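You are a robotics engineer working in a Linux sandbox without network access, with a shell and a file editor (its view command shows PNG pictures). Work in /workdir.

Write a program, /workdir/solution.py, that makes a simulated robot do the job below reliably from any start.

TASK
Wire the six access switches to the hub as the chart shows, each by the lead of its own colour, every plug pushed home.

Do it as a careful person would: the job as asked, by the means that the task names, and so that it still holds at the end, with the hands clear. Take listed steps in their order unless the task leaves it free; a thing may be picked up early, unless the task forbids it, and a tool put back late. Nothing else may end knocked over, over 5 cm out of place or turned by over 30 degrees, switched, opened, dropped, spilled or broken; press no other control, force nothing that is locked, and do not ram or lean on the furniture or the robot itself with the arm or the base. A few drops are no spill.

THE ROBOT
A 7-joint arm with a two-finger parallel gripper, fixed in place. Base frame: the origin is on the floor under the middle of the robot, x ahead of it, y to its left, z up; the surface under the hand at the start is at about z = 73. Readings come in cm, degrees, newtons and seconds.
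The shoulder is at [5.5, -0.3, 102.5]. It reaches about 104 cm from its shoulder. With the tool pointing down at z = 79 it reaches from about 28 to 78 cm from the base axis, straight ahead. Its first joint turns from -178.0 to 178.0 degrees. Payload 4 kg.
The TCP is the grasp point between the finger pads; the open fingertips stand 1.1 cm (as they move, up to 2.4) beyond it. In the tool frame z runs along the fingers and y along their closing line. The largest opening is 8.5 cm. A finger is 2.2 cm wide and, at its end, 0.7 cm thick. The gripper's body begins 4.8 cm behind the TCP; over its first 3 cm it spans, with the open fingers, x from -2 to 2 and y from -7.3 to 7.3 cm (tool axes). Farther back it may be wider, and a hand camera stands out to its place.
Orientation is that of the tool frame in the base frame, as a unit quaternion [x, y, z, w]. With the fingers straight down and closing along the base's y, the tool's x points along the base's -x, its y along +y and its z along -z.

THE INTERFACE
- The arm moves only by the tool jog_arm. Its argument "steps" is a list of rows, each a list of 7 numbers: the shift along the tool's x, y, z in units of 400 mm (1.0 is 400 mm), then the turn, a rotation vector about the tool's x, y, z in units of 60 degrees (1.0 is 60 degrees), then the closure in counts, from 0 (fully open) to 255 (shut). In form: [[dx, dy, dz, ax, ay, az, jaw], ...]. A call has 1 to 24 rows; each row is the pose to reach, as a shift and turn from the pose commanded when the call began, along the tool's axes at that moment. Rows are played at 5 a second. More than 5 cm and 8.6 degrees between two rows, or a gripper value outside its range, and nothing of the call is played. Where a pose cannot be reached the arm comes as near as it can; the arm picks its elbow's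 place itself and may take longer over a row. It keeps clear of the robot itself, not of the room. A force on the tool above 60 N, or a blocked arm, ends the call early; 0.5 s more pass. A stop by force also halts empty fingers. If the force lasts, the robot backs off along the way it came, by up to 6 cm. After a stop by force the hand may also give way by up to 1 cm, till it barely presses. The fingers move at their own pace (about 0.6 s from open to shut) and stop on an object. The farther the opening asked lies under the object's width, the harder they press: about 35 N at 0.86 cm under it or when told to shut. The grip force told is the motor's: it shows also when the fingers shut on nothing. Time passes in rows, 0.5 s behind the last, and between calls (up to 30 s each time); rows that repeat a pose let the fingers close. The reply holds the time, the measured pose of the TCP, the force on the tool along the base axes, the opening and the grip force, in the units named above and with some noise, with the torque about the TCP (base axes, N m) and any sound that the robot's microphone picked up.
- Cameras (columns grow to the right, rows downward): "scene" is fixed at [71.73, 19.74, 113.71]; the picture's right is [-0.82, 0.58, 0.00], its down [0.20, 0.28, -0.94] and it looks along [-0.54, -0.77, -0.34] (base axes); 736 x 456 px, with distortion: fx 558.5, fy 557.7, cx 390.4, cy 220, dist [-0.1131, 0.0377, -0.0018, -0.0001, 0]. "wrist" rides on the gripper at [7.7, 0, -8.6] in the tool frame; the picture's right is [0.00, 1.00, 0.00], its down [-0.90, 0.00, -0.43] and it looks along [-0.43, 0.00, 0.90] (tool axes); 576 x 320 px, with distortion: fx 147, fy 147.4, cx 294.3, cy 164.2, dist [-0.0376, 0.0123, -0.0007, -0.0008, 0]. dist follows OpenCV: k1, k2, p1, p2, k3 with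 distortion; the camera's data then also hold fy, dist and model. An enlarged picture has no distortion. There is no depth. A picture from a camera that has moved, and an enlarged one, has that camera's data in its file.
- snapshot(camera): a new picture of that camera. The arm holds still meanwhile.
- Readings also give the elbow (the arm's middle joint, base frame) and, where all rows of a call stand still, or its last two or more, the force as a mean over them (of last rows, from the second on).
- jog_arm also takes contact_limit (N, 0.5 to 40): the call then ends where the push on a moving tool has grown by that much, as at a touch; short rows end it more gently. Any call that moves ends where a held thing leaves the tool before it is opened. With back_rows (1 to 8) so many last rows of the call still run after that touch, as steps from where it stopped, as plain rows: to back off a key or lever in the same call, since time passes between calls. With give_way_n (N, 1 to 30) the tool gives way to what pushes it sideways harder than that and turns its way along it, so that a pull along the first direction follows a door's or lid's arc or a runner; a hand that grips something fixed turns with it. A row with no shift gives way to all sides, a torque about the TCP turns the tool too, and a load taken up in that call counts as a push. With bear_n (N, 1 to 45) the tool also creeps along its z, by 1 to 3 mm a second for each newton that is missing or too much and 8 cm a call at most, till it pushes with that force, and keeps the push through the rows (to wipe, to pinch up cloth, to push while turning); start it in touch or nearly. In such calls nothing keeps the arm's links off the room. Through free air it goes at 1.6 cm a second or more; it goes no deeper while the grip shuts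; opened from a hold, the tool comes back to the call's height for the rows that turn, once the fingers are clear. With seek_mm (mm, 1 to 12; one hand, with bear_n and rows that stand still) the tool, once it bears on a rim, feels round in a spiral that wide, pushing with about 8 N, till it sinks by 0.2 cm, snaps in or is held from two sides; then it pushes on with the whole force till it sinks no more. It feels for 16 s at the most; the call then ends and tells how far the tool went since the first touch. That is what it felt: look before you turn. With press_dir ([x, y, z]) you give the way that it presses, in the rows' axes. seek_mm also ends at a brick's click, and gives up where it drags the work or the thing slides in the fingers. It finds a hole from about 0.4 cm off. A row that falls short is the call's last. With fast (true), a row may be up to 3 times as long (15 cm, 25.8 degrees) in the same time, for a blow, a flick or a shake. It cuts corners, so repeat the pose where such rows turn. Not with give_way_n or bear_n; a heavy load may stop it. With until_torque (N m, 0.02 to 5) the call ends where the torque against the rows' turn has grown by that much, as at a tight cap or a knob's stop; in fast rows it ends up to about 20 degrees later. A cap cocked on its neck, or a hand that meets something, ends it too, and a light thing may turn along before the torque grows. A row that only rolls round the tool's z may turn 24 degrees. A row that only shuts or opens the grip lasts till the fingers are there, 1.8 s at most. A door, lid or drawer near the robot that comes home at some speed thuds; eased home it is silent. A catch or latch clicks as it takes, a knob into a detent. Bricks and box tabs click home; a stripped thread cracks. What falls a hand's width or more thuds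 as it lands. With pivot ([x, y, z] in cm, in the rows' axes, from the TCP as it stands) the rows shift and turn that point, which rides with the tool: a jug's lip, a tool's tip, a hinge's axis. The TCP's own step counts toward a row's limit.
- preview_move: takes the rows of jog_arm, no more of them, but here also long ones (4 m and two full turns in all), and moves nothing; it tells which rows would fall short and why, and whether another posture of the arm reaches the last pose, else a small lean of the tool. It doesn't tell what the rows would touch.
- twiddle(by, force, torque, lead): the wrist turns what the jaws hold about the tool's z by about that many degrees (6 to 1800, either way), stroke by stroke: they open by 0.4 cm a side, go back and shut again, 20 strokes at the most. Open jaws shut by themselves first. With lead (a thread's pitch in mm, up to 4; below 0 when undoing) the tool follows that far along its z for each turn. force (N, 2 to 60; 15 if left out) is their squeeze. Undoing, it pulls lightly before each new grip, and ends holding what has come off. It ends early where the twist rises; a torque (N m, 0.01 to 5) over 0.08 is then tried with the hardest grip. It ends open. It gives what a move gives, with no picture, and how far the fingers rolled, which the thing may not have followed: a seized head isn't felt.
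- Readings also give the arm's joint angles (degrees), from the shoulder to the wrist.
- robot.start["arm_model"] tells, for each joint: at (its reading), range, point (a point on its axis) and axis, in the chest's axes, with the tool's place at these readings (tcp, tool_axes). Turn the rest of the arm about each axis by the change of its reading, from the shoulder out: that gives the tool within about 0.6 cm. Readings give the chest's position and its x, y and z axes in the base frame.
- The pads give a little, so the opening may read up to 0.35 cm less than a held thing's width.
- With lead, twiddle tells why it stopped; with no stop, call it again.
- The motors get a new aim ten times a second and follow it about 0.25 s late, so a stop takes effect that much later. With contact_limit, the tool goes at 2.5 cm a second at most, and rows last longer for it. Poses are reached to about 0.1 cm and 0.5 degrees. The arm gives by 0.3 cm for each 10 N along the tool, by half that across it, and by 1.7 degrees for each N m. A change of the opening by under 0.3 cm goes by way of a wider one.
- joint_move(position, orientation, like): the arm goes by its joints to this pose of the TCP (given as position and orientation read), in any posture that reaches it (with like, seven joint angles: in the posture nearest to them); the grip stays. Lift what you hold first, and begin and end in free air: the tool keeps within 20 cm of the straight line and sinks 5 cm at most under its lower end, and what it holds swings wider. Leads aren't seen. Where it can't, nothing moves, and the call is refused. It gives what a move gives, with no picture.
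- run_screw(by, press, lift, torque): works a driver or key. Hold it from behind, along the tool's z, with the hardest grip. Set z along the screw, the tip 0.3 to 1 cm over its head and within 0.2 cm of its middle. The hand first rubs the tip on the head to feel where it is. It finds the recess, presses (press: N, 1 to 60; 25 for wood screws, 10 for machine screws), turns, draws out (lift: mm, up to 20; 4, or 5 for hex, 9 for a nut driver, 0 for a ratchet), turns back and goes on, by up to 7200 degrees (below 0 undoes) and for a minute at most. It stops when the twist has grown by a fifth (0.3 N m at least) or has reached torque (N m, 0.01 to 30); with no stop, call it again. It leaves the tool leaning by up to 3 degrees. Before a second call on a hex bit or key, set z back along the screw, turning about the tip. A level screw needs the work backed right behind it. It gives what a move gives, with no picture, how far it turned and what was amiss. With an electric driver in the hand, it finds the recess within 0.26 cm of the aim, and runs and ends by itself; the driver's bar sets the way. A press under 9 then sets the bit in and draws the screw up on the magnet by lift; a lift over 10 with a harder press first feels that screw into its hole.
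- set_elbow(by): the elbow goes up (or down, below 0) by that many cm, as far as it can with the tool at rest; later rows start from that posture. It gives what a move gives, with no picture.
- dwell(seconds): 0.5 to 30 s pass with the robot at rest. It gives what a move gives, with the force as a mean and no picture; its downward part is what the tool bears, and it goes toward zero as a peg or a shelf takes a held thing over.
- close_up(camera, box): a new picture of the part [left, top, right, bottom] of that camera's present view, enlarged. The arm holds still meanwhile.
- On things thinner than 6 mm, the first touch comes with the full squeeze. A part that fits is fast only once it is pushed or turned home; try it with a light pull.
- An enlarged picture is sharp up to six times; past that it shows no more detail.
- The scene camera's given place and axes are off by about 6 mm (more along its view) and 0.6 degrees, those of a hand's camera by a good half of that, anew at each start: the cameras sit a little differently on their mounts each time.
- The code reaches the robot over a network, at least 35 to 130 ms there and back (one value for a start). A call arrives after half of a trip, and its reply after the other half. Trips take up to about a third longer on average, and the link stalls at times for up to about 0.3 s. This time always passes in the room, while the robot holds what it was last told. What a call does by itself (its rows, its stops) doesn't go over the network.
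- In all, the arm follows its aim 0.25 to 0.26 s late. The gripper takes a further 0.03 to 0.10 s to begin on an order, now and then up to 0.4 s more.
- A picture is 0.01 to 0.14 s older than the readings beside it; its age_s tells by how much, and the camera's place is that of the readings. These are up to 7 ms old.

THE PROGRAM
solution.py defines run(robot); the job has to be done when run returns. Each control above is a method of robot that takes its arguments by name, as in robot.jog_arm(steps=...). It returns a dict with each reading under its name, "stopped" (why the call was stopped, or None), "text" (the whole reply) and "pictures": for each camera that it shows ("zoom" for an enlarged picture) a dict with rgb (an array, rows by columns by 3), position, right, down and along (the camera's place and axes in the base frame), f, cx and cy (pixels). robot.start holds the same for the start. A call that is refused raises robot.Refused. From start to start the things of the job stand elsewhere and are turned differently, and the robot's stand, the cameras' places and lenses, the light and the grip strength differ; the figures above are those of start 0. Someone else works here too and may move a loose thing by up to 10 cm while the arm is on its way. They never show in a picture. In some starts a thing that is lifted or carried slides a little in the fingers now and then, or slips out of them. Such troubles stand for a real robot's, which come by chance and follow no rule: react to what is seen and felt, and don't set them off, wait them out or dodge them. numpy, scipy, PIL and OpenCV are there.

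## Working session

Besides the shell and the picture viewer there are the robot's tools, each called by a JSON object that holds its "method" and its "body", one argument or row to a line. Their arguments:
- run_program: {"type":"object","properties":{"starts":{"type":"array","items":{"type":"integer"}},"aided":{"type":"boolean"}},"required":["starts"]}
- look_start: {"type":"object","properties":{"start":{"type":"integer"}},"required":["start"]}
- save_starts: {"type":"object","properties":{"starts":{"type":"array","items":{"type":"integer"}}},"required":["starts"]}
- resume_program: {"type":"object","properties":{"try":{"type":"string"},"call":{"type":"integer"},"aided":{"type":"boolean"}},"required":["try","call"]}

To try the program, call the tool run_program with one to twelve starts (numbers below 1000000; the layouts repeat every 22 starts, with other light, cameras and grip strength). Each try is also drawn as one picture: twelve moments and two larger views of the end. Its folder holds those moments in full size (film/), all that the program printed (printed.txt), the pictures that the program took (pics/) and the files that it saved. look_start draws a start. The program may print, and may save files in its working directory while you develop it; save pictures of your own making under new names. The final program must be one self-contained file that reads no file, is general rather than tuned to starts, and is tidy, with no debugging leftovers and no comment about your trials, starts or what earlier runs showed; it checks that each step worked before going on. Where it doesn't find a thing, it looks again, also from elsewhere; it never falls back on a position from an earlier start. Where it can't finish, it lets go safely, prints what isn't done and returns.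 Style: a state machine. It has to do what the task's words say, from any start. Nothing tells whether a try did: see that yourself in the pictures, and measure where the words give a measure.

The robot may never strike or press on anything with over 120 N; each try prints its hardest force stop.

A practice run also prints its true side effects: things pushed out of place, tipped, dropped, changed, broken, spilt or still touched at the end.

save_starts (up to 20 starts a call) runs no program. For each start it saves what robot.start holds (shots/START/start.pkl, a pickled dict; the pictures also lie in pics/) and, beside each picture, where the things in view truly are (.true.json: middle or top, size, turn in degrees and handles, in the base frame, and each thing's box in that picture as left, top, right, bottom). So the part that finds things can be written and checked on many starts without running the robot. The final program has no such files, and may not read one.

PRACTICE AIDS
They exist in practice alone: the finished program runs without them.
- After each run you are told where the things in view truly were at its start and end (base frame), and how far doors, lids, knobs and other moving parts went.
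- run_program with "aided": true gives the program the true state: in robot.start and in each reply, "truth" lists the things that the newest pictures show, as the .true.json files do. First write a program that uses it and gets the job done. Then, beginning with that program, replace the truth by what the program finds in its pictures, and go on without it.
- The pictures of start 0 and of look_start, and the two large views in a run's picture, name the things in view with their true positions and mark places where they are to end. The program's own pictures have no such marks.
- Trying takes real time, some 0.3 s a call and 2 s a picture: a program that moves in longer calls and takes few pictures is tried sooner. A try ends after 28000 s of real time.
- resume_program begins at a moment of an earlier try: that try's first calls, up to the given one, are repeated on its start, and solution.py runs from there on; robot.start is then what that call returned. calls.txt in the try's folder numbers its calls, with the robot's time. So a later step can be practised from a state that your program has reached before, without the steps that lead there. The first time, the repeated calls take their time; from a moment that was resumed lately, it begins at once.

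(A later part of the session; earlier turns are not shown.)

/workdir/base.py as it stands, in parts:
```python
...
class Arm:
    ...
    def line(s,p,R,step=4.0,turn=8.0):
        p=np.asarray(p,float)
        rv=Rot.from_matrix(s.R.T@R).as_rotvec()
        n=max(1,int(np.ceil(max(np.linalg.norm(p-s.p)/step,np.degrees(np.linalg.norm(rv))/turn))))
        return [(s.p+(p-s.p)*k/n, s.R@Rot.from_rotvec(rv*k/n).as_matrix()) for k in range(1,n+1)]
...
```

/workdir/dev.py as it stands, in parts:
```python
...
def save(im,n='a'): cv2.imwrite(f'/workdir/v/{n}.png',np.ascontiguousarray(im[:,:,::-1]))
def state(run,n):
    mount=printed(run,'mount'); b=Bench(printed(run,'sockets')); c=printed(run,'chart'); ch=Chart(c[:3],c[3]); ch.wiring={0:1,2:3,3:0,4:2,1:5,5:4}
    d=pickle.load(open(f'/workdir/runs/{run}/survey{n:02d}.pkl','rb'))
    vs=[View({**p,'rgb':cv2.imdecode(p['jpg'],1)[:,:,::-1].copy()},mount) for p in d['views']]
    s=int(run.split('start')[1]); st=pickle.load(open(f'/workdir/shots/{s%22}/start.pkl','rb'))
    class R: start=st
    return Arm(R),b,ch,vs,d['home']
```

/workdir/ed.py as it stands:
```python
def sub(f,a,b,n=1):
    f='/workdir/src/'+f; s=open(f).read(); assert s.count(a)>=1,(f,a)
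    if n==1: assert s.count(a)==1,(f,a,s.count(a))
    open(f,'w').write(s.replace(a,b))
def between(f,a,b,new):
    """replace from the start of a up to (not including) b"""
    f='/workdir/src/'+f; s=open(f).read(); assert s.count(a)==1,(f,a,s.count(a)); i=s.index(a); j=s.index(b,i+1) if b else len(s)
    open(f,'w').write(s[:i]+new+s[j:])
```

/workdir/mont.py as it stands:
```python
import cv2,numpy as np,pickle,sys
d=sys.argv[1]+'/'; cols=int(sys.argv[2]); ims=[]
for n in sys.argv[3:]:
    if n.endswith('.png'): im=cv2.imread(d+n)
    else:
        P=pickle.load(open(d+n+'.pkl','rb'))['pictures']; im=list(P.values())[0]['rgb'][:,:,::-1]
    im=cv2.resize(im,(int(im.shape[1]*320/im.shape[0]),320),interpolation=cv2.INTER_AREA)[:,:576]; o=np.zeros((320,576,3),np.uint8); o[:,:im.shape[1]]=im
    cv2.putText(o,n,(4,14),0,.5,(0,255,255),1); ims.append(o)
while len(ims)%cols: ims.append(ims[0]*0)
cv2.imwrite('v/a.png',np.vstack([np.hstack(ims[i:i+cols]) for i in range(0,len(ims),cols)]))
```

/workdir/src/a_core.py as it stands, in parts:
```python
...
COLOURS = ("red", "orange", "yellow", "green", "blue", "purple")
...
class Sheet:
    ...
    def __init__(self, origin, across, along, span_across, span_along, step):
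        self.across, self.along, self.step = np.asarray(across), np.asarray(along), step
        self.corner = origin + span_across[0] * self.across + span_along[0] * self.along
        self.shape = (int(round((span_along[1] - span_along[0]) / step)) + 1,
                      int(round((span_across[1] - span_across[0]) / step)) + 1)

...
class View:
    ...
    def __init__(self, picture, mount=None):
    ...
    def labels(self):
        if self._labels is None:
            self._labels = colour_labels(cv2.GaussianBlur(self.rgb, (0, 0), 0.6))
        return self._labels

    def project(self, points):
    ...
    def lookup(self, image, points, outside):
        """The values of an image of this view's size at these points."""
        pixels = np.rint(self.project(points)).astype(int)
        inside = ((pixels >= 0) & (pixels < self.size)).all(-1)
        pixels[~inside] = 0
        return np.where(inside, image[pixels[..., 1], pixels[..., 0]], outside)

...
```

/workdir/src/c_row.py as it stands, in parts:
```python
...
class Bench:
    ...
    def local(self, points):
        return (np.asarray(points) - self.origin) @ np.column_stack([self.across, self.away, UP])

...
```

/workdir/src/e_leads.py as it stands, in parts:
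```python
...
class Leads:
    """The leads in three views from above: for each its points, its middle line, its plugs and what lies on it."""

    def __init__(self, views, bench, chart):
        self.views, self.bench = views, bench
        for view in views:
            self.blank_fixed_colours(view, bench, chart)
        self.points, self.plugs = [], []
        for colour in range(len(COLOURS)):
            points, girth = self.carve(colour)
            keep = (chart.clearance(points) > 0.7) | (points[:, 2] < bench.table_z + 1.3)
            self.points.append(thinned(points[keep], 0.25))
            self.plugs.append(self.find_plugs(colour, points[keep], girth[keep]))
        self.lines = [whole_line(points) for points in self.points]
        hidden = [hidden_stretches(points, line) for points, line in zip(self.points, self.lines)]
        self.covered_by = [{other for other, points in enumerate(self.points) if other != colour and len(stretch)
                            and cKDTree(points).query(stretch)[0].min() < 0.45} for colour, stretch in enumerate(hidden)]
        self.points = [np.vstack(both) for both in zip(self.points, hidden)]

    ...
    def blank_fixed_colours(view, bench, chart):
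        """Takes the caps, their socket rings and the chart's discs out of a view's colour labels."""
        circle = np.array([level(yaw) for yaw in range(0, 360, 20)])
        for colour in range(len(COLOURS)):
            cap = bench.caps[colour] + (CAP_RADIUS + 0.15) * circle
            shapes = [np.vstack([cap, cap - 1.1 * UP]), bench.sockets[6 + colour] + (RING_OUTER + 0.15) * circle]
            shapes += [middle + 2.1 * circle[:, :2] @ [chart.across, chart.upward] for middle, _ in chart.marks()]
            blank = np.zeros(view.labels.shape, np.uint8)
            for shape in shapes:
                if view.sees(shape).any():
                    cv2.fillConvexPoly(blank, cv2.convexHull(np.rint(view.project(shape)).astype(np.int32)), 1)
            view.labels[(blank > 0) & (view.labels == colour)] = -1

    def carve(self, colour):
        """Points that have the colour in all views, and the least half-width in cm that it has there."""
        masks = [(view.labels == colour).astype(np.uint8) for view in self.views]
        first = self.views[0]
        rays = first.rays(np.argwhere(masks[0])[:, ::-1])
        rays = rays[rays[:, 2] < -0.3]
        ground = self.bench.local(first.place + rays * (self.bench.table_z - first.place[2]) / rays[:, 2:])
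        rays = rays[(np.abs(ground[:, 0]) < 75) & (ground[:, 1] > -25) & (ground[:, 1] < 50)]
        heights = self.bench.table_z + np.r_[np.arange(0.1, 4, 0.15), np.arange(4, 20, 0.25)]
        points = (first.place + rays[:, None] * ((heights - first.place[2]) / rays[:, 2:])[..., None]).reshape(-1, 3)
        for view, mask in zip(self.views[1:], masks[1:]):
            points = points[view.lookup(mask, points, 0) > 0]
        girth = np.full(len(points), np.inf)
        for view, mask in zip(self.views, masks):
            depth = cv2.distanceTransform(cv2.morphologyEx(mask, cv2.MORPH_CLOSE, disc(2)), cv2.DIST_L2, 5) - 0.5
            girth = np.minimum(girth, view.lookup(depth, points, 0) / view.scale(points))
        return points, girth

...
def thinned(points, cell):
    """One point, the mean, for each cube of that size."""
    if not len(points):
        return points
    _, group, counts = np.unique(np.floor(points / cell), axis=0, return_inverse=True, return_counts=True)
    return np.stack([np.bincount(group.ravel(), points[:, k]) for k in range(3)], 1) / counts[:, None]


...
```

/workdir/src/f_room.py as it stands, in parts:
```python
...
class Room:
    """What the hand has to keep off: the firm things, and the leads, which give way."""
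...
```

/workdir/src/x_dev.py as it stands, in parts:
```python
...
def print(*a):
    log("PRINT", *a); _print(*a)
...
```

View /workdir/runs/037_start46/film.png

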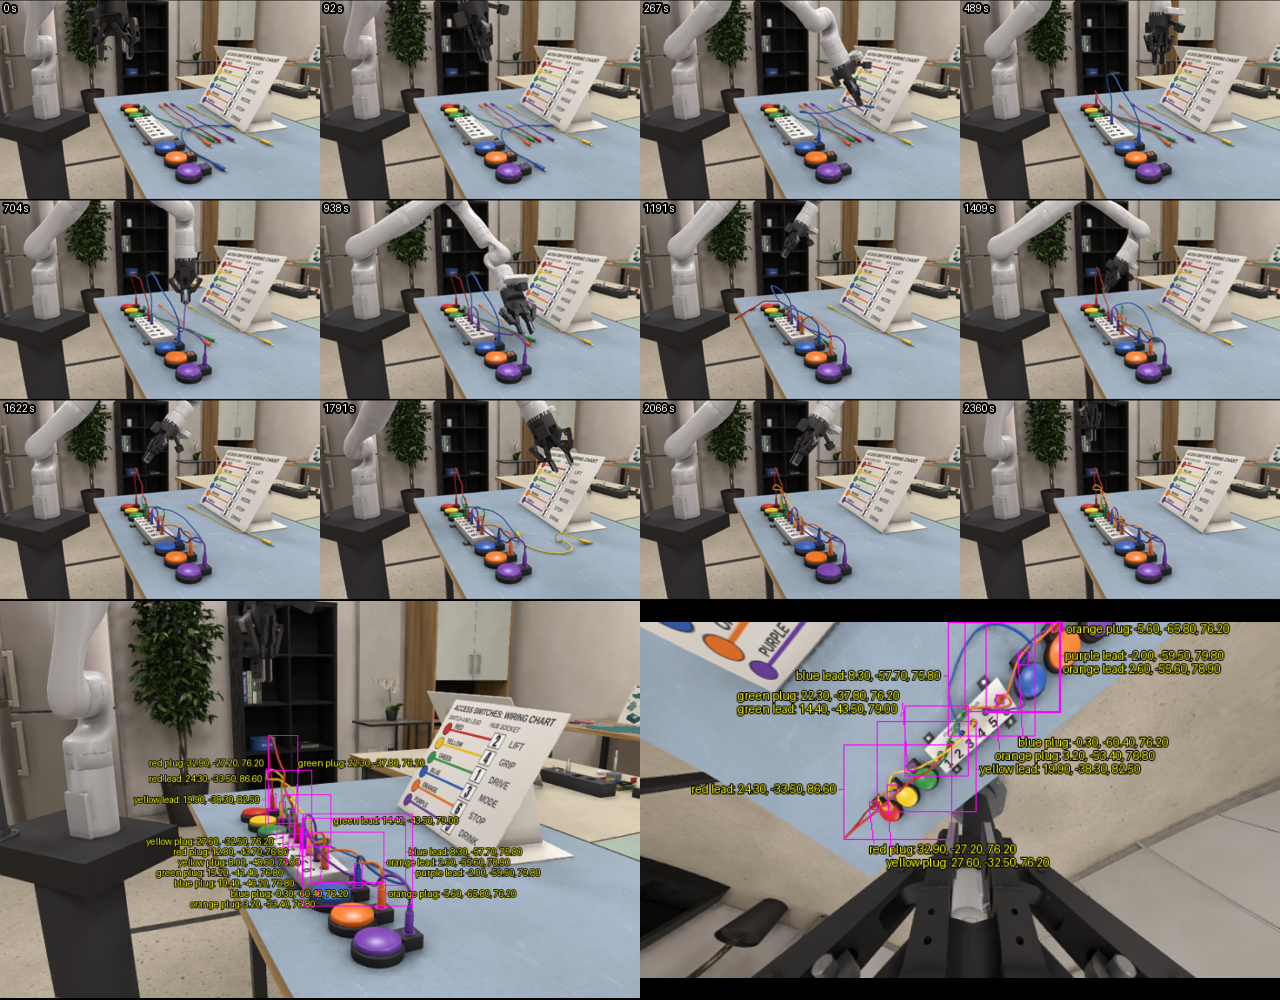

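```bash
cd /workdir && awk '/^survey 12$/,/^survey 17$/' runs/037_start46/log.txt | grep -E "^(survey|down|chosen|refit|look|lay|pinched|SNAG|TRAVEL|shallow|STOP)" | cut -c1-170; ls runs/037_start46 | grep -E "^f1[5-7]"; python3 mont.py runs/037_start46 3 $(cd runs/037_start46; ls -tr f15* f16*)
```

```text
survey 12
chosen PICK green [-28.6   6.4   2.4] to 9 cost 0.26 tilt 50
look 18 2 [-100.   56.  -40.   71.  -14.   81.  115.]
refit [-0.03  0.01  0.04] z 0.59 pitch -3.6 yaw 2.1 fit 0.98
down [-0.09  0.01  1.27] w 2.57 2.5 [-0.6  0.   0.1] True
survey 13
chosen PICK green [-28.6   6.4   2.4] to 9 cost 0.18 tilt 50
look 18 2 [-98.  56. -39.  70. -13.  83. 116.]
refit [-0.    0.02 -0.03] z 0.52 pitch -3.3 yaw -0.2 fit 1.0
down [-0.04 -0.1   0.88] w 2.45 2.5 [ 0.4 -1.7  0.1] True
survey 14
chosen PICK orange [15.1 12.1  2.4] to 7 cost 0.24 tilt 50
look 8 2 [ -58.   59.   12.   74.   55.   48. -114.]
refit [-0.03 -0.02 -0.  ] z 0.55 pitch 0.2 yaw 0.2 fit 0.98
down [ 0.1  -0.04  0.05] w 2.53 2.5 [-0.6  0.5  1.4] False
survey 15
chosen PICK orange [-10.6  10.9   2.4] to 5 cost 0.11 tilt 50
look 18 2 [-107.   61.  -25.   52.  -24.   90.  114.]
refit [-0.02  0.01  0.  ] z 0.55 pitch 0.9 yaw -0.1 fit 0.98
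down [-0.08  0.01  0.08] w 2.53 2.5 [-0.3 -0.1  0.8] True
survey 16
chosen PICK green [-27.4   4.4   2.8] to None cost 0.09 tilt 0
look 18 2 [-73.  32. -29.  88.  17.  64.  86.]
refit [-0.08 -0.03 -0.  ] z 0.55 pitch -4.9 yaw 1.7 fit 0.79
down [-0.06 -0.02  0.08] w 2.35 2.3 [-0.7 -0.3 -0.6] False
shallow 1.1
lay (array([-30. ,  14. ,   2.8]), -180) over -2.3
TRAVEL FAILED 2 None [ 40.02 -36.05  83.24] [ 40.306 -36.072  83.775] [ 40.248 -36.012  78.72 ] [-55.8  38.1 -14.9  97.2  14.9  43.2  79.3] [-55.416  37.686 -14.92   96.0
SNAGGED [0. 0. 0.] [-27.322   4.404  12.23 ] [ 0.1 -1.2 -5.2] stopped in row 3: the force on the tool changed by as much as was asked; the commanded pose now lies on the 
SNAGGED [-0.038 -0.004  6.   ] [-27.308   4.433  12.18 ] [ 0.9 -0.3 -4.4] stopped in row 2: the force on the tool changed by as much as was asked; the commanded pose now 
SNAGGED [-4.242  4.243  3.   ] [-27.371   2.205  11.68 ] [ 1.6 -1.1 -4.4] stopped in row 2: the force on the tool changed by as much as was asked; the commanded pose now 
SNAGGED [-4.243 -4.242  2.   ] [-21.375   4.398  13.95 ] [ 0.3 -0.2 -3.3] stopped in row 6: the force on the tool changed by as much as was asked; the commanded pose now 
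SNAGGED [4.243 4.242 2.   ] [-29.514   4.418  11.43 ] [-2.1 -2.2 -3.5] stopped in row 3: the force on the tool changed by as much as was asked; the commanded pose now lie
survey 17
f15_released.png
f16_laid.png
f16_snagged-6.png
f16_snagged0.png
f16_snagged10.png
f16_snagged3.png
f16_snagged6.png
f17_released.png
```

View /workdir/v/a.png

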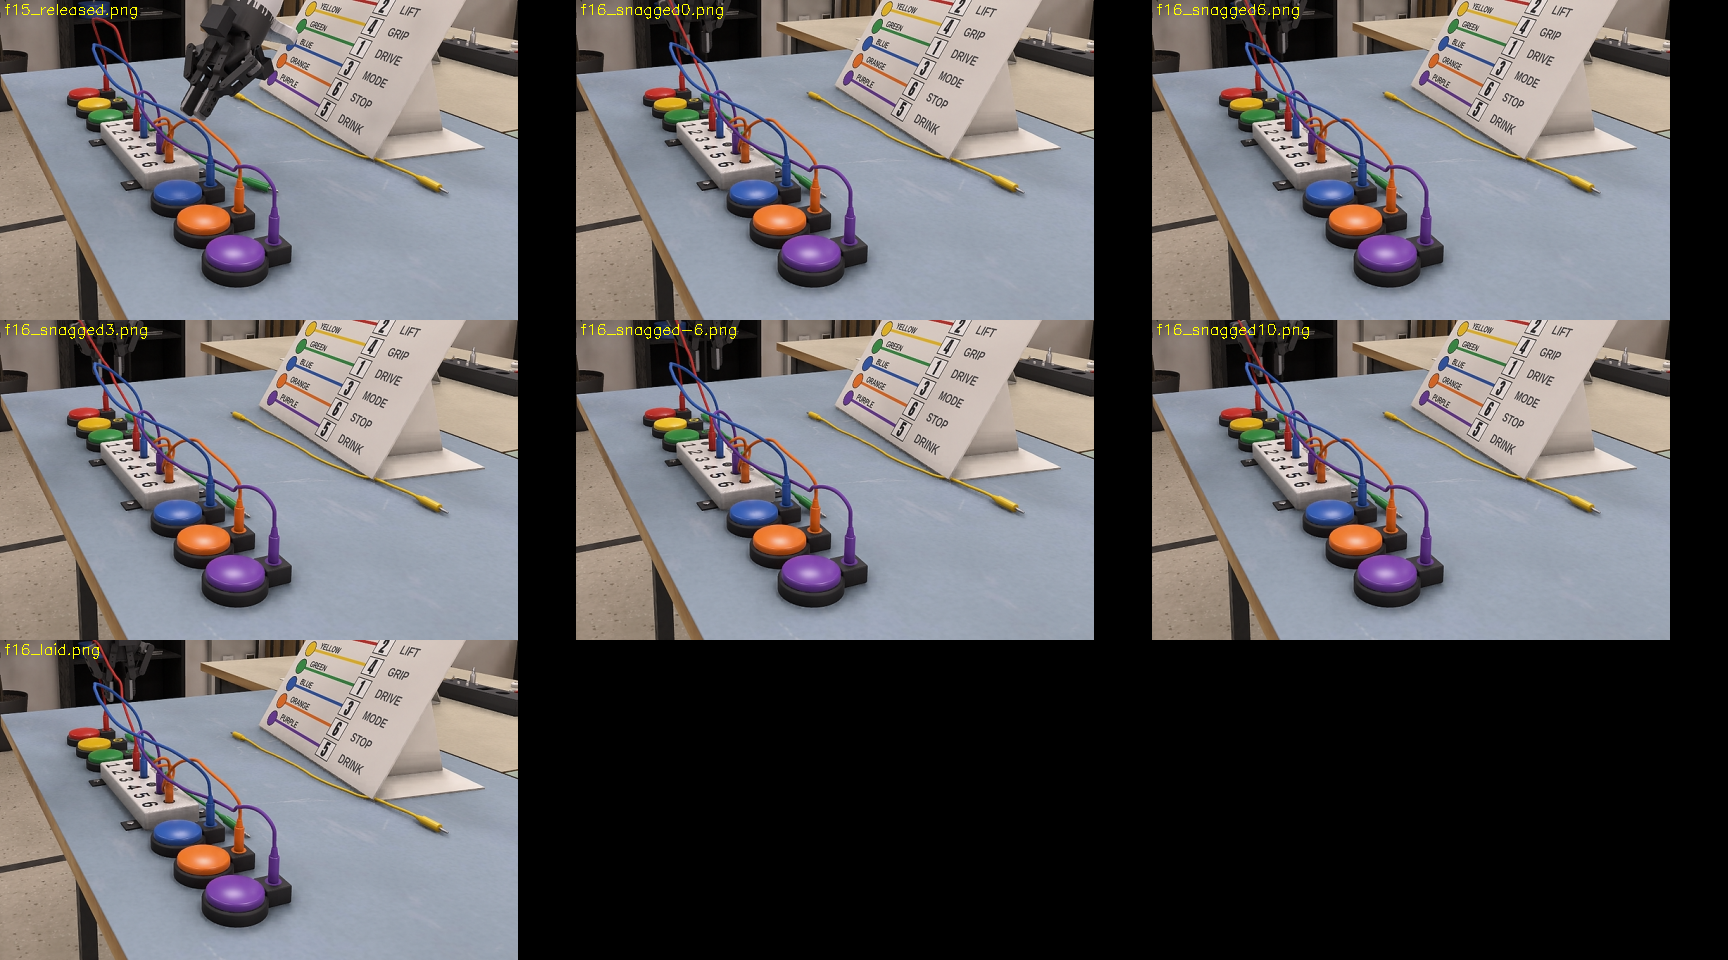

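```bash
cd /workdir && for r in runs/0[12]*_start* runs/037*; do n=$(grep -c "^SNAGGED" $r/log.txt 2>/dev/null); [ "$n" != "0" ] && [ -n "$n" ] && echo $r $n $(grep -c "come out" $r/log.txt); done; cat > t41.py <<'E'
from dev import *
run,n=sys.argv[1],int(sys.argv[2])
arm,b,ch,vs,home=state(run,n)
L=Leads(vs,b,ch); room=Room(b,ch,set(home),L.points)
ims=[]
for v in vs:
    im=v.rgb.copy()
    for c in range(6):
        for p in v.project(room.cables[c]): cv2.circle(im,tuple(int(x) for x in p),1,(0,255,255),-1)
    ims.append(cv2.resize(im,(900,int(im.shape[0]*900/im.shape[1])))); print(b.local(v.place))
save(np.vstack(ims))
E
python3 t41.py 037_start46 16
```

```text
runs/028_start18 3 0
runs/037_start40 5 2
runs/037_start46 5 1
[14.716  3.763 38.96 ]
[-0.177 21.773 38.968]
[-17.174   3.732  38.921]
```

View /workdir/v/a.png

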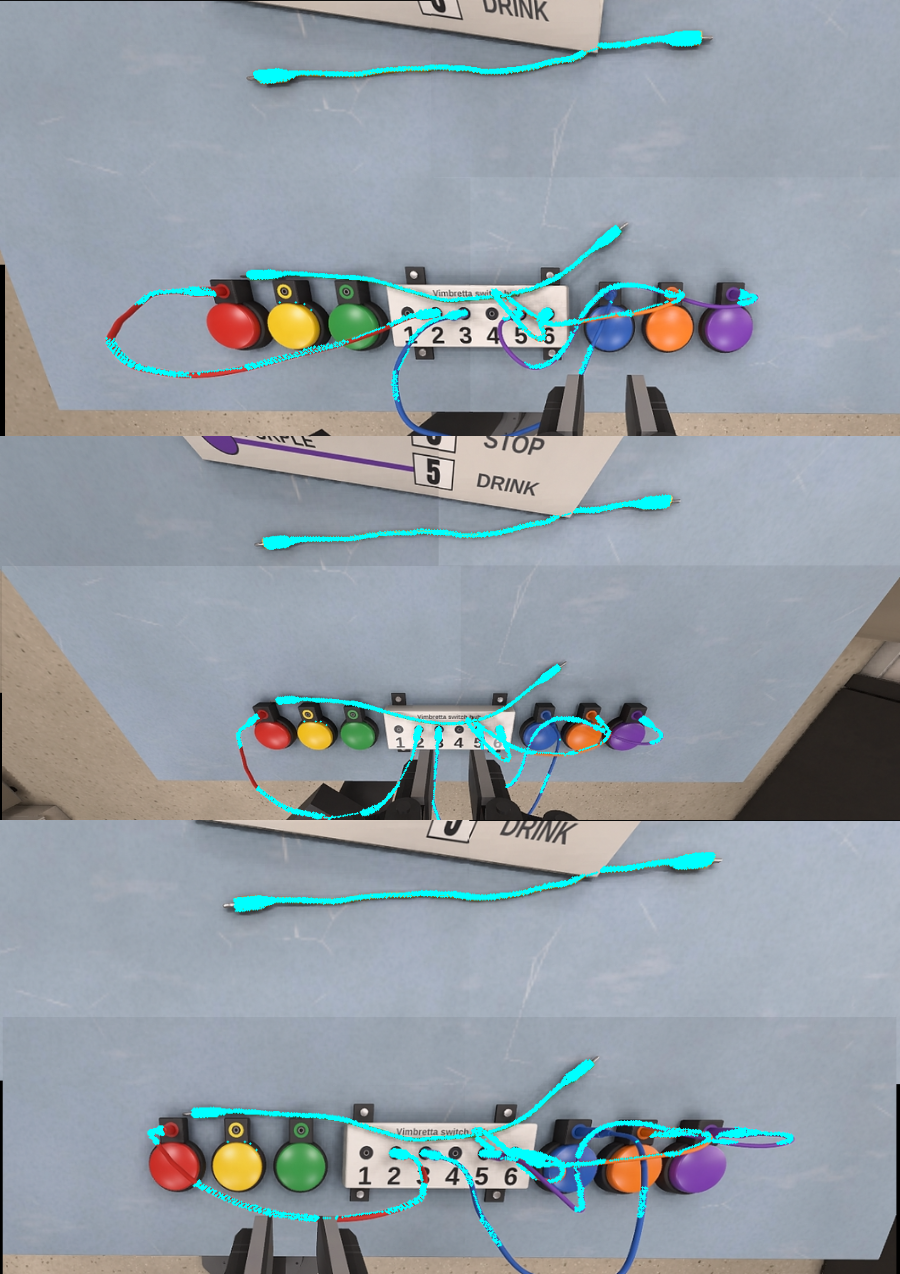

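```bash
cd /workdir && sed -n 1,215p src/a_core.py | sed -n '1,215p' | cut -c1-140
```

```text
"""Wires six access switches to their hub as the chart shows.

A state machine: find the row of switches, measure the sockets (which also calibrates the hand
camera), read the chart, then, plug by plug: survey the leads, pick a plug up with the hand leaning,
stand it upright over its socket, push it home and check it.  Units are cm, degrees and newtons.
"""
from collections import Counter
from dataclasses import dataclass
from enum import Enum, auto
from itertools import product

import cv2
import numpy as np
from scipy.ndimage import binary_fill_holes, map_coordinates
from scipy.optimize import least_squares, linear_sum_assignment
from scipy.sparse.csgraph import dijkstra
from scipy.spatial import cKDTree
from scipy.spatial.transform import Rotation

LEFT, UP = np.eye(3)[1:]
COLOURS = ("red", "orange", "yellow", "green", "blue", "purple")
HUES = ((-22, 13), (13, 38), (38, 78), (95, 172), (207, 243), (250, 312))

# Sizes of the things.
TABLE_Z = 73.0
HUB_HEIGHT, HUB_PITCH, HUB_DISC = 2.6, 3.4, 0.76
CAP_HEIGHT, CAP_RADIUS, CAP_TO_SOCKET = 2.3, 3.0, 4.3
BLOCK_HEIGHT, RING_OUTER, RING_INNER = 2.0, 0.85, 0.5
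BARREL_RADIUS, BARREL_LENGTH, RELIEF_LENGTH, PIN_LENGTH = 0.55, 2.8, 0.9, 1.4
CABLE_RADIUS, CABLE_LENGTH = 0.2, 42.0
HUB_BOX = ((-10.7, -4.1, 0.0), (10.7, 3.3, HUB_HEIGHT))
HUB_FEET = ((7.0, -6.3, 0.0), (9.5, 5.5, 0.5))
BLOCK_BOX = ((-1.4, -3.0, -BLOCK_HEIGHT), (1.4, 1.4, 0.0))
CHART_WIDTH, CHART_HEIGHT, CHART_LEAN, CHART_FOOT = 43.0, 29.7, 30.0, 0.9
CHART_TOP_ROW, CHART_PITCH, CHART_DISC_X, CHART_LINE_END_X, CHART_BOX_X = 22.0, 3.865, -17.1, 2.45, 4.55

# Sizes of the robot.
UPPER_ARM, FOREARM, HAND_LENGTH = 42.1, 31.4, 31.0
JOINT_LIMITS = np.array([172.0, 122.0, 172.0, 142.0, 172.0, 115.0, 172.0])
JOINT_MARGINS = np.array([40.0, 25.0, 60.0, 14.0, 50.0, 20.0, 50.0])
ELBOW_SWINGS = np.arange(-60.0, 61.0, 10.0)
FINGER_CORNER = np.array([-1.1, 0.0, 2.4])
RELEASE_WIDTH = 1.8
SEATED_GAP = 0.13

# Winding a cable round the shut fingers: the cm taken up for each degree, and their place from the chart's corner.
WINDING_RATE, BEARING = 0.021, 1.8 - 1.2j

# The angles at which a plug may lie between the fingers, each with its cost in the plans.
HOLDS = {40: 0.0, 46: 0.4, 33: 0.3, 27: 0.7}

# The numerals 1 to 6 as the chart prints them, row by row, 2 mm to a mark.
NUMERALS = (
    "........ ...###.. ..####.. ..####.. ...###.. ...###.. ...###.. "
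    "...###.. ...###.. ...###.. ...###.. ...###.. ...###.. ........",
    "........ .#####.. .######. .##..##. .##..##. .##.###. ....###. "
    "...###.. ...##... ..###... .###.... .######. .######. ........",
    "........ ..####.. .######. .##..##. .....##. ....###. ...####. "
    "....###. .....##. .##..##. .##..##. .######. .######. ........",
    "........ ...####. ..#####. ..#####. ..#####. ..#####. .##.###. "
    ".##.###. .##.###. #######. ######## ....###. ....###. ........",
    "........ .######. .######. .##..... .#####.. .######. .######. "
    ".....##. .....##. .##..##. .##..##. .######. .######. ........",
    "........ ..####.. .######. .##..##. .##..... .##..... .######. "
    ".######. .##..##. .##..##. .##..##. .######. ..####.. ........",
)


# ---------------------------------------------------------------- geometry

def unit(v):
    v = np.asarray(v, float)
    return v / np.linalg.norm(v, axis=-1, keepdims=True)


def wrap(angle):
    return (angle + 180.0) % 360.0 - 180.0


def heading(v):
    return float(np.degrees(np.arctan2(v[1], v[0])))


def level(yaw):
    return np.array([np.cos(np.radians(yaw)), np.sin(np.radians(yaw)), 0.0])


def turn(axis, angle):
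    """The matrix of a turn about a unit axis, or one for each of several angles."""
    cross = np.cross(np.eye(3), axis)
    angle = np.radians(angle)[..., None, None]
    return np.eye(3) + np.sin(angle) * cross + (1 - np.cos(angle)) * cross @ cross


def angle_between(a, b):
    return float(np.degrees(np.arccos(np.clip(unit(a) @ unit(b), -1, 1))))


def tool_axes(yaw, tilt):
    """The camera's side of the hand faces `yaw`; the fingers lean that way by `tilt`."""
    x = level(yaw)
    return np.column_stack([x, np.cross(-UP, x), -UP]) @ turn(LEFT, tilt)


def disc(radius):
    n = int(radius)
    rows, cols = np.mgrid[-n:n + 1, -n:n + 1]
    return (np.hypot(rows, cols) <= radius).astype(np.uint8)


class Sheet:
    """A rectangle of a plane, sampled as a picture: columns run along `across`, rows along `along`."""

    def __init__(self, origin, across, along, span_across, span_along, step):
        self.across, self.along, self.step = np.asarray(across), np.asarray(along), step
        self.corner = origin + span_across[0] * self.across + span_along[0] * self.along
        self.shape = (int(round((span_along[1] - span_along[0]) / step)) + 1,
                      int(round((span_across[1] - span_across[0]) / step)) + 1)

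    @classmethod
    def around(cls, centre, half, step):
        return cls(np.asarray(centre, float), level(0), level(90), (-half, half), (-half, half), step)

    def point(self, col, row):
        return self.corner + self.step * (np.multiply.outer(col, self.across) + np.multiply.outer(row, self.along))

    def grid(self):
        rows, cols = np.indices(self.shape)
        return self.point(cols, rows)


# ---------------------------------------------------------------- pictures

def colour_labels(rgb):
    """For each pixel the index of its lead colour, or -1."""
    hue, sat, value = cv2.split(cv2.cvtColor(rgb.astype(np.float32) / 255, cv2.COLOR_RGB2HSV))
    hue = (hue + 30) % 360 - 30
    labels = np.full(hue.shape, -1, np.int8)
    for index, (low, high) in enumerate(HUES):
        floor = {"blue": 0.47, "green": 0.36, "purple": 0.36}.get(COLOURS[index], 0.44)
        labels[(hue >= low) & (hue < high) & (sat > floor) & (sat * value > 0.09)] = index
    return labels


def softness(rgb):
    """How much a camera's pictures need sharpening, by the steepness of their edges: 0 for a sharp one."""
    grey = rgb.astype(np.float32).mean(2)
    slope, span = np.hypot(*np.gradient(grey)), cv2.morphologyEx(grey, cv2.MORPH_GRADIENT, disc(3))
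    edges = (slope == cv2.dilate(slope, disc(1))) & (span > 50)
    return float(np.clip((0.54 - np.percentile(slope[edges] / span[edges], 80)) / 0.08, 0, 2)) if edges.any() else 0.0


def sharpened(picture, amount):
    rgb = picture["rgb"]
    return {**picture, "rgb": cv2.addWeighted(rgb, 1 + amount, cv2.GaussianBlur(rgb, (0, 0), 1.0), -amount, 0)}


class View:
    """A picture with its camera.  `mount` corrects the camera's place: a shift and a turn in its own axes."""

    def __init__(self, picture, mount=None):
        self.rgb = picture["rgb"]
        self.told_place = np.array(picture["position"], float)
        self.told_axes = np.array([picture["right"], picture["down"], picture["along"]], float)
        self.focal = np.array([picture["f"], picture.get("fy", picture["f"])], float)
        self.centre = np.array([picture["cx"], picture["cy"]], float)
        self.dist = np.array(picture.get("dist", np.zeros(5)), float)
        self.size = np.array(self.rgb.shape[1::-1])
        self._labels = None
        self.correct(np.zeros(6) if mount is None else mount)

    def correct(self, mount):
        self.place = self.told_place + mount[:3] @ self.told_axes
        self.axes = Rotation.from_rotvec(mount[3:]).as_matrix() @ self.told_axes

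    @property
    def labels(self):
        if self._labels is None:
            self._labels = colour_labels(cv2.GaussianBlur(self.rgb, (0, 0), 0.6))
        return self._labels

    def project(self, points):
        q = (np.asarray(points) - self.place) @ self.axes.T
        xy = np.clip(q[..., :2] / np.maximum(q[..., 2:], 1e-3), -4, 4)
        if self.dist.any():
            k1, k2, p1, p2, k3 = self.dist
            x, y = xy[..., 0], xy[..., 1]
            r2 = x * x + y * y
            gain = 1 + r2 * (k1 + r2 * (k2 + r2 * k3))
            xy = np.stack([x * gain + 2 * p1 * x * y + p2 * (r2 + 2 * x * x),
                           y * gain + p1 * (r2 + 2 * y * y) + 2 * p2 * x * y], -1)
        return xy * self.focal + self.centre

    def sees(self, points, margin=0):
        pixels = self.project(points)
        return ((pixels >= margin) & (pixels <= self.size - 1 - margin)).all(-1)

    def scale(self, point):
        """Pixels for each cm at that point."""
        return self.focal[0] / ((point - self.place) @ self.axes[2])

    def rays(self, pixels):
        """Directions through pixels of a picture without distortion."""
        return np.column_stack([(pixels - self.centre) / self.focal, np.ones(len(pixels))]) @ self.axes

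    def lookup(self, image, points, outside):
        """The values of an image of this view's size at these points."""
        pixels = np.rint(self.project(points)).astype(int)
        inside = ((pixels >= 0) & (pixels < self.size)).all(-1)
        pixels[~inside] = 0
        return np.where(inside, image[pixels[..., 1], pixels[..., 0]], outside)

    def sample(self, points, image=None):
        pixels = self.project(points).astype(np.float32)
        return cv2.remap(self.rgb if image is None else image, pixels[..., 0], pixels[..., 1], cv2.INTER_LINEAR)
```

```bash
cd /workdir && sed -n 260,331p src/e_leads.py; grep -E "^STATE" runs/037_start46/log.txt | awk '{print $2,$3}' | awk -F't=' '$2>1030 && $2<1200' | tr '\n' ' '; awk '$2>=1085 && $2<=1135' runs/037_start46/calls.txt | tr '\n' ';';  awk '$2>=834 && $2<=845' runs/037_start40/calls.txt | tr '\n' ';'
```

```text
            core = (near < 1.5) & (girth > 0.75 * girth.max())
            middle = points[core].mean(0)
            faces = (middle + ahead[:, None, None] * ways).reshape(-1, 3)
            guesses = np.tile(ways, (len(ahead), 1))
            likeness = plug_likeness(self.views, colour, faces, guesses)
            best = likeness.argmax()
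            used = near < 1.5
            if likeness[best] > 0.45:
                plug = fit_loose_plug(self.views, Plug(colour, faces[best], guesses[best]))
                likeness = plug_likeness(self.views, colour, plug.face[None], plug.way[None])[0]
                plug.score = min(likeness, plug.score + 0.15)
                if plug.score > 0.55 and all(np.linalg.norm(plug.middle - p.middle) > 1.0 for p in plugs):
                    plugs.append(plug)
                    used |= distance_to_segment(points, plug.face, plug.tail) < 1.1
            points, girth = points[~used], girth[~used]
        return sorted(plugs, key=lambda plug: -plug.score)[:2]


def trace_cable(points, start):
    """The middle line of a cable's points, in steps of about 1 cm, from `start` to the far end."""
    nodes = thinned(points, 0.6)
    if len(nodes) < 5:
        return np.empty((0, 3))
    gaps = np.linalg.norm(nodes[:, None] - nodes, axis=2)
    lengths, before = dijkstra(np.where(gaps < 5, gaps + 2 * np.maximum(gaps - 1.2, 0), 0), return_predecessors=True,
                               indices=np.linalg.norm(nodes - start, axis=1).argmin())
    node, path = np.where(np.isfinite(lengths), lengths, -1).argmax(), []
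    while node >= 0:
        middle = points[np.linalg.norm((points - nodes[node]) * [1, 1, 0.6], axis=1) < 0.8].mean(0)
        if not path or np.linalg.norm(middle - path[-1]) > 0.8:
            path.append(middle)
        node = before[node]
    return np.array(path[::-1])


def lengths_along(line):
    return np.r_[0, np.cumsum(np.linalg.norm(np.diff(line, axis=0), axis=1))]


def whole_line(points):
    """The middle line of a cable from end to end."""
    line = trace_cable(points, np.median(points, 0)) if len(points) else points
    return trace_cable(points, line[-1]) if len(line) else line


def hidden_stretches(points, line):
    """Points that join a cable's points where something hides it."""
    if len(line) < 2:
        return np.empty((0, 3))
    line = np.vstack([np.linspace(a, b, int(np.linalg.norm(b - a) / 0.15) + 2) for a, b in zip(line, line[1:])])
    return line[cKDTree(points).query(line)[0] > 0.3]


def cables_near(views, place, table_z):
    """For each colour the points round a place that have it in all these views."""
    span = np.arange(-4.5, 4.5, 0.15)
    grid = np.stack(np.meshgrid(place[0] + span, place[1] + span, np.arange(table_z + 0.1, place[2] + 1.2, 0.15)), -1)
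    labels = np.array([view.lookup(view.labels, grid, -1) for view in views])
    return [grid[(labels == colour).all(0)] for colour in range(len(COLOURS))]


def thinned(points, cell):
    """One point, the mean, for each cube of that size."""
    if not len(points):
        return points
    _, group, counts = np.unique(np.floor(points / cell), axis=0, return_inverse=True, return_counts=True)
    return np.stack([np.bincount(group.ravel(), points[:, k]) for k in range(3)], 1) / counts[:, None]


def distance_to_segment(points, a, b):
    share = np.clip((points - a) @ (b - a) / ((b - a) @ (b - a)), 0, 1)
    return np.linalg.norm(points - a - np.multiply.outer(share, b - a), axis=-1)
INSERT t=1036.7 RELEASE t=1052.3 SURVEY t=1066.0 CHOOSE t=1079.4 PICK t=1079.4 PUT_DOWN t=1100.7 SURVEY t=1127.5 CHOOSE t=1142.9 INSPECT t=1142.9 SEAT t=1168.2 RELEASE t=1178.5 SURVEY t=1191.1 788 1085.3 s joint_move;789 1087.6 s joint_move;790 1089.5 s joint_move;791 1089.7 s close_up;792 1091.3 s jog_arm;793 1091.4 s close_up;794 1094.3 s jog_arm;795 1095.3 s jog_arm;796 1097.0 s jog_arm;797 1098.2 s jog_arm;798 1100.7 s jog_arm;799 1102.2 s joint_move;800 1103.9 s joint_move;801 1105.6 s joint_move;802 1106.7 s joint_move;803 1107.9 s jog_arm;804 1109.6 s jog_arm;805 1111.5 s jog_arm;806 1111.7 s close_up;807 1112.5 s jog_arm;808 1114.2 s jog_arm;809 1114.3 s close_up;810 1115.2 s jog_arm;811 1117.2 s jog_arm;812 1117.3 s close_up;813 1118.4 s jog_arm;814 1122.6 s jog_arm;815 1122.7 s close_up;816 1124.2 s jog_arm;817 1126.3 s jog_arm;818 1126.4 s close_up;819 1127.5 s jog_arm;820 1127.6 s close_up;821 1127.8 s snapshot;822 1129.5 s joint_move;823 1131.6 s joint_move;824 1133.6 s joint_move;825 1133.8 s close_up;826 1133.9 s close_up;827 1134.1 s close_up;828 1134.2 s close_up;666 834.9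 s jog_arm;667 835.0 s close_up;668 835.1 s close_up;669 839.6 s jog_arm;670 839.7 s close_up;671 841.3 s jog_arm;672 844.8 s jog_arm;673 844.8 s close_up;
```

```bash
cd /workdir && cat > /tmp/p.py <<'E'
from ed import *
sub('e_leads.py','''            self.blank_fixed_colours(view, bench, chart)
        self.points, self.plugs = [], []''','''            self.blank_fixed_colours(view, bench, chart)
        self.arches = [self.arch(colour) if colour in standing else np.empty((0, 3)) for colour in range(len(COLOURS))]
        self.points, self.plugs = [], []''')
sub('e_leads.py','def __init__(self, views, bench, chart):','def __init__(self, views, bench, chart, standing):')
sub('e_leads.py','view.labels[(blank > 0) & (view.labels == colour)] = -1','view.labels[(blank > 0) & (view.labels == colour)] = BLANKED - colour')
between('e_leads.py','    def carve(self, colour):','        for view, mask in zip(self.views[1:], masks[1:]):','''    def sight_lines(self, view, colour, heights):
        """Points at these heights over the bench that have the colour in one view."""
        rays = view.rays(np.argwhere(view.labels == colour)[:, ::-1])
        rays = rays[rays[:, 2] < -0.3]
        ground = self.bench.local(view.place + rays * (self.bench.table_z - view.place[2]) / rays[:, 2:])
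        rays = rays[(np.abs(ground[:, 0]) < 75) & (ground[:, 1] > -25) & (ground[:, 1] < 50)]
        depths = (self.bench.table_z + heights - view.place[2]) / rays[:, 2:]
        return (view.place + rays[:, None] * depths[..., None]).reshape(-1, 3)

    def arch(self, colour):
        """Points in the air that have the colour in two views, where a cap, the hand or its edge blinds the third."""
        found = []
        for first, second, third in permutations(self.views):
            points = self.sight_lines(first, colour, np.arange(5, 18, 0.4))
            points = points[second.lookup(second.labels, points, -1) == colour]
            right, down = ((third.project(points) - third.centre) / third.focal).T
            found.append(points[(third.lookup(third.labels, points, BLANKED - colour) == BLANKED - colour)
                                | (down > 0.08) & (np.abs(right) < 0.5)])
        return thinned(np.vstack(found), 0.4)

    def carve(self, colour):
        """Points that have the colour in all views, and the least half-width in cm that it has there."""
        masks = [(view.labels == colour).astype(np.uint8) for view in self.views]
        points = self.sight_lines(self.views[0], colour, np.r_[np.arange(0.1, 4, 0.15), np.arange(4, 20, 0.25)])
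''')
sub('a_core.py','from itertools import product','from itertools import permutations, product')
sub('a_core.py','''(250, 312))
''','''(250, 312))
BLANKED = -2  # less a colour: the label of a pixel where a fixed thing has that colour
''')
E
python3 /tmp/p.py; grep -n -A12 "def sight_lines" src/e_leads.py | head -5; grep -n -B1 -A10 "def carve" src/e_leads.py; cat > t41.py <<'E'
from dev import *
run,n=sys.argv[1],int(sys.argv[2])
arm,b,ch,vs,home=state(run,n)
t=time.time(); L=Leads(vs,b,ch,set(home.values())); print(time.time()-t,[len(a) for a in L.arches])
C=[(255,0,0),(255,140,0),(220,220,0),(0,200,0),(0,80,255),(170,0,220)]
im=np.full((1000,1200,3),255,np.uint8)
for c in range(6):
    for P,r,k in ((L.arches[c],2,0.35),(L.points[c],2,1)):
        col=tuple(int(255-(255-x)*k) for x in C[c])
        for u,v,z in b.local(P):
            cv2.circle(im,(int(600+14*u),int(450-14*v)),r,col,-1); cv2.circle(im,(int(600+14*u),int(980-14*z)),r,col,-1)
cv2.line(im,(0,450),(1200,450),(0,0,0),1)
for z in (0,5,10,15,20): cv2.line(im,(0,980-14*z),(20,980-14*z),(0,0,0),1)
save(im,sys.argv[3])
E
python3 t41.py 037_start46 16 b; python3 t41.py 037_start40 12 c; python3 -c "
import cv2,numpy as np
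cv2.imwrite('v/a.png',cv2.resize(np.hstack([cv2.imread('v/b.png'),cv2.imread('v/c.png')]),None,fx=.75,fy=.75,interpolation=cv2.INTER_AREA))"
```

```text
234:    def sight_lines(self, view, colour, heights):
235-        """Points at these heights over the bench that have the colour in one view."""
236-        rays = view.rays(np.argwhere(view.labels == colour)[:, ::-1])
237-        rays = rays[rays[:, 2] < -0.3]
238-        ground = self.bench.local(view.place + rays * (self.bench.table_z - view.place[2]) / rays[:, 2:])
253-
254:    def carve(self, colour):
255-        """Points that have the colour in all views, and the least half-width in cm that it has there."""
256-        masks = [(view.labels == colour).astype(np.uint8) for view in self.views]
257-        points = self.sight_lines(self.views[0], colour, np.r_[np.arange(0.1, 4, 0.15), np.arange(4, 20, 0.25)])
258-        for view, mask in zip(self.views[1:], masks[1:]):
259-            points = points[view.lookup(mask, points, 0) > 0]
260-        girth = np.full(len(points), np.inf)
261-        for view, mask in zip(self.views, masks):
262-            depth = cv2.distanceTransform(cv2.morphologyEx(mask, cv2.MORPH_CLOSE, disc(2)), cv2.DIST_L2, 5) - 0.5
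263-            girth = np.minimum(girth, view.lookup(depth, points, 0) / view.scale(points))
264-        return points, girth
1.3328590393066406 [834, 937, 0, 0, 353, 598]
1.3538126945495605 [622, 300, 0, 0, 334, 498]
```

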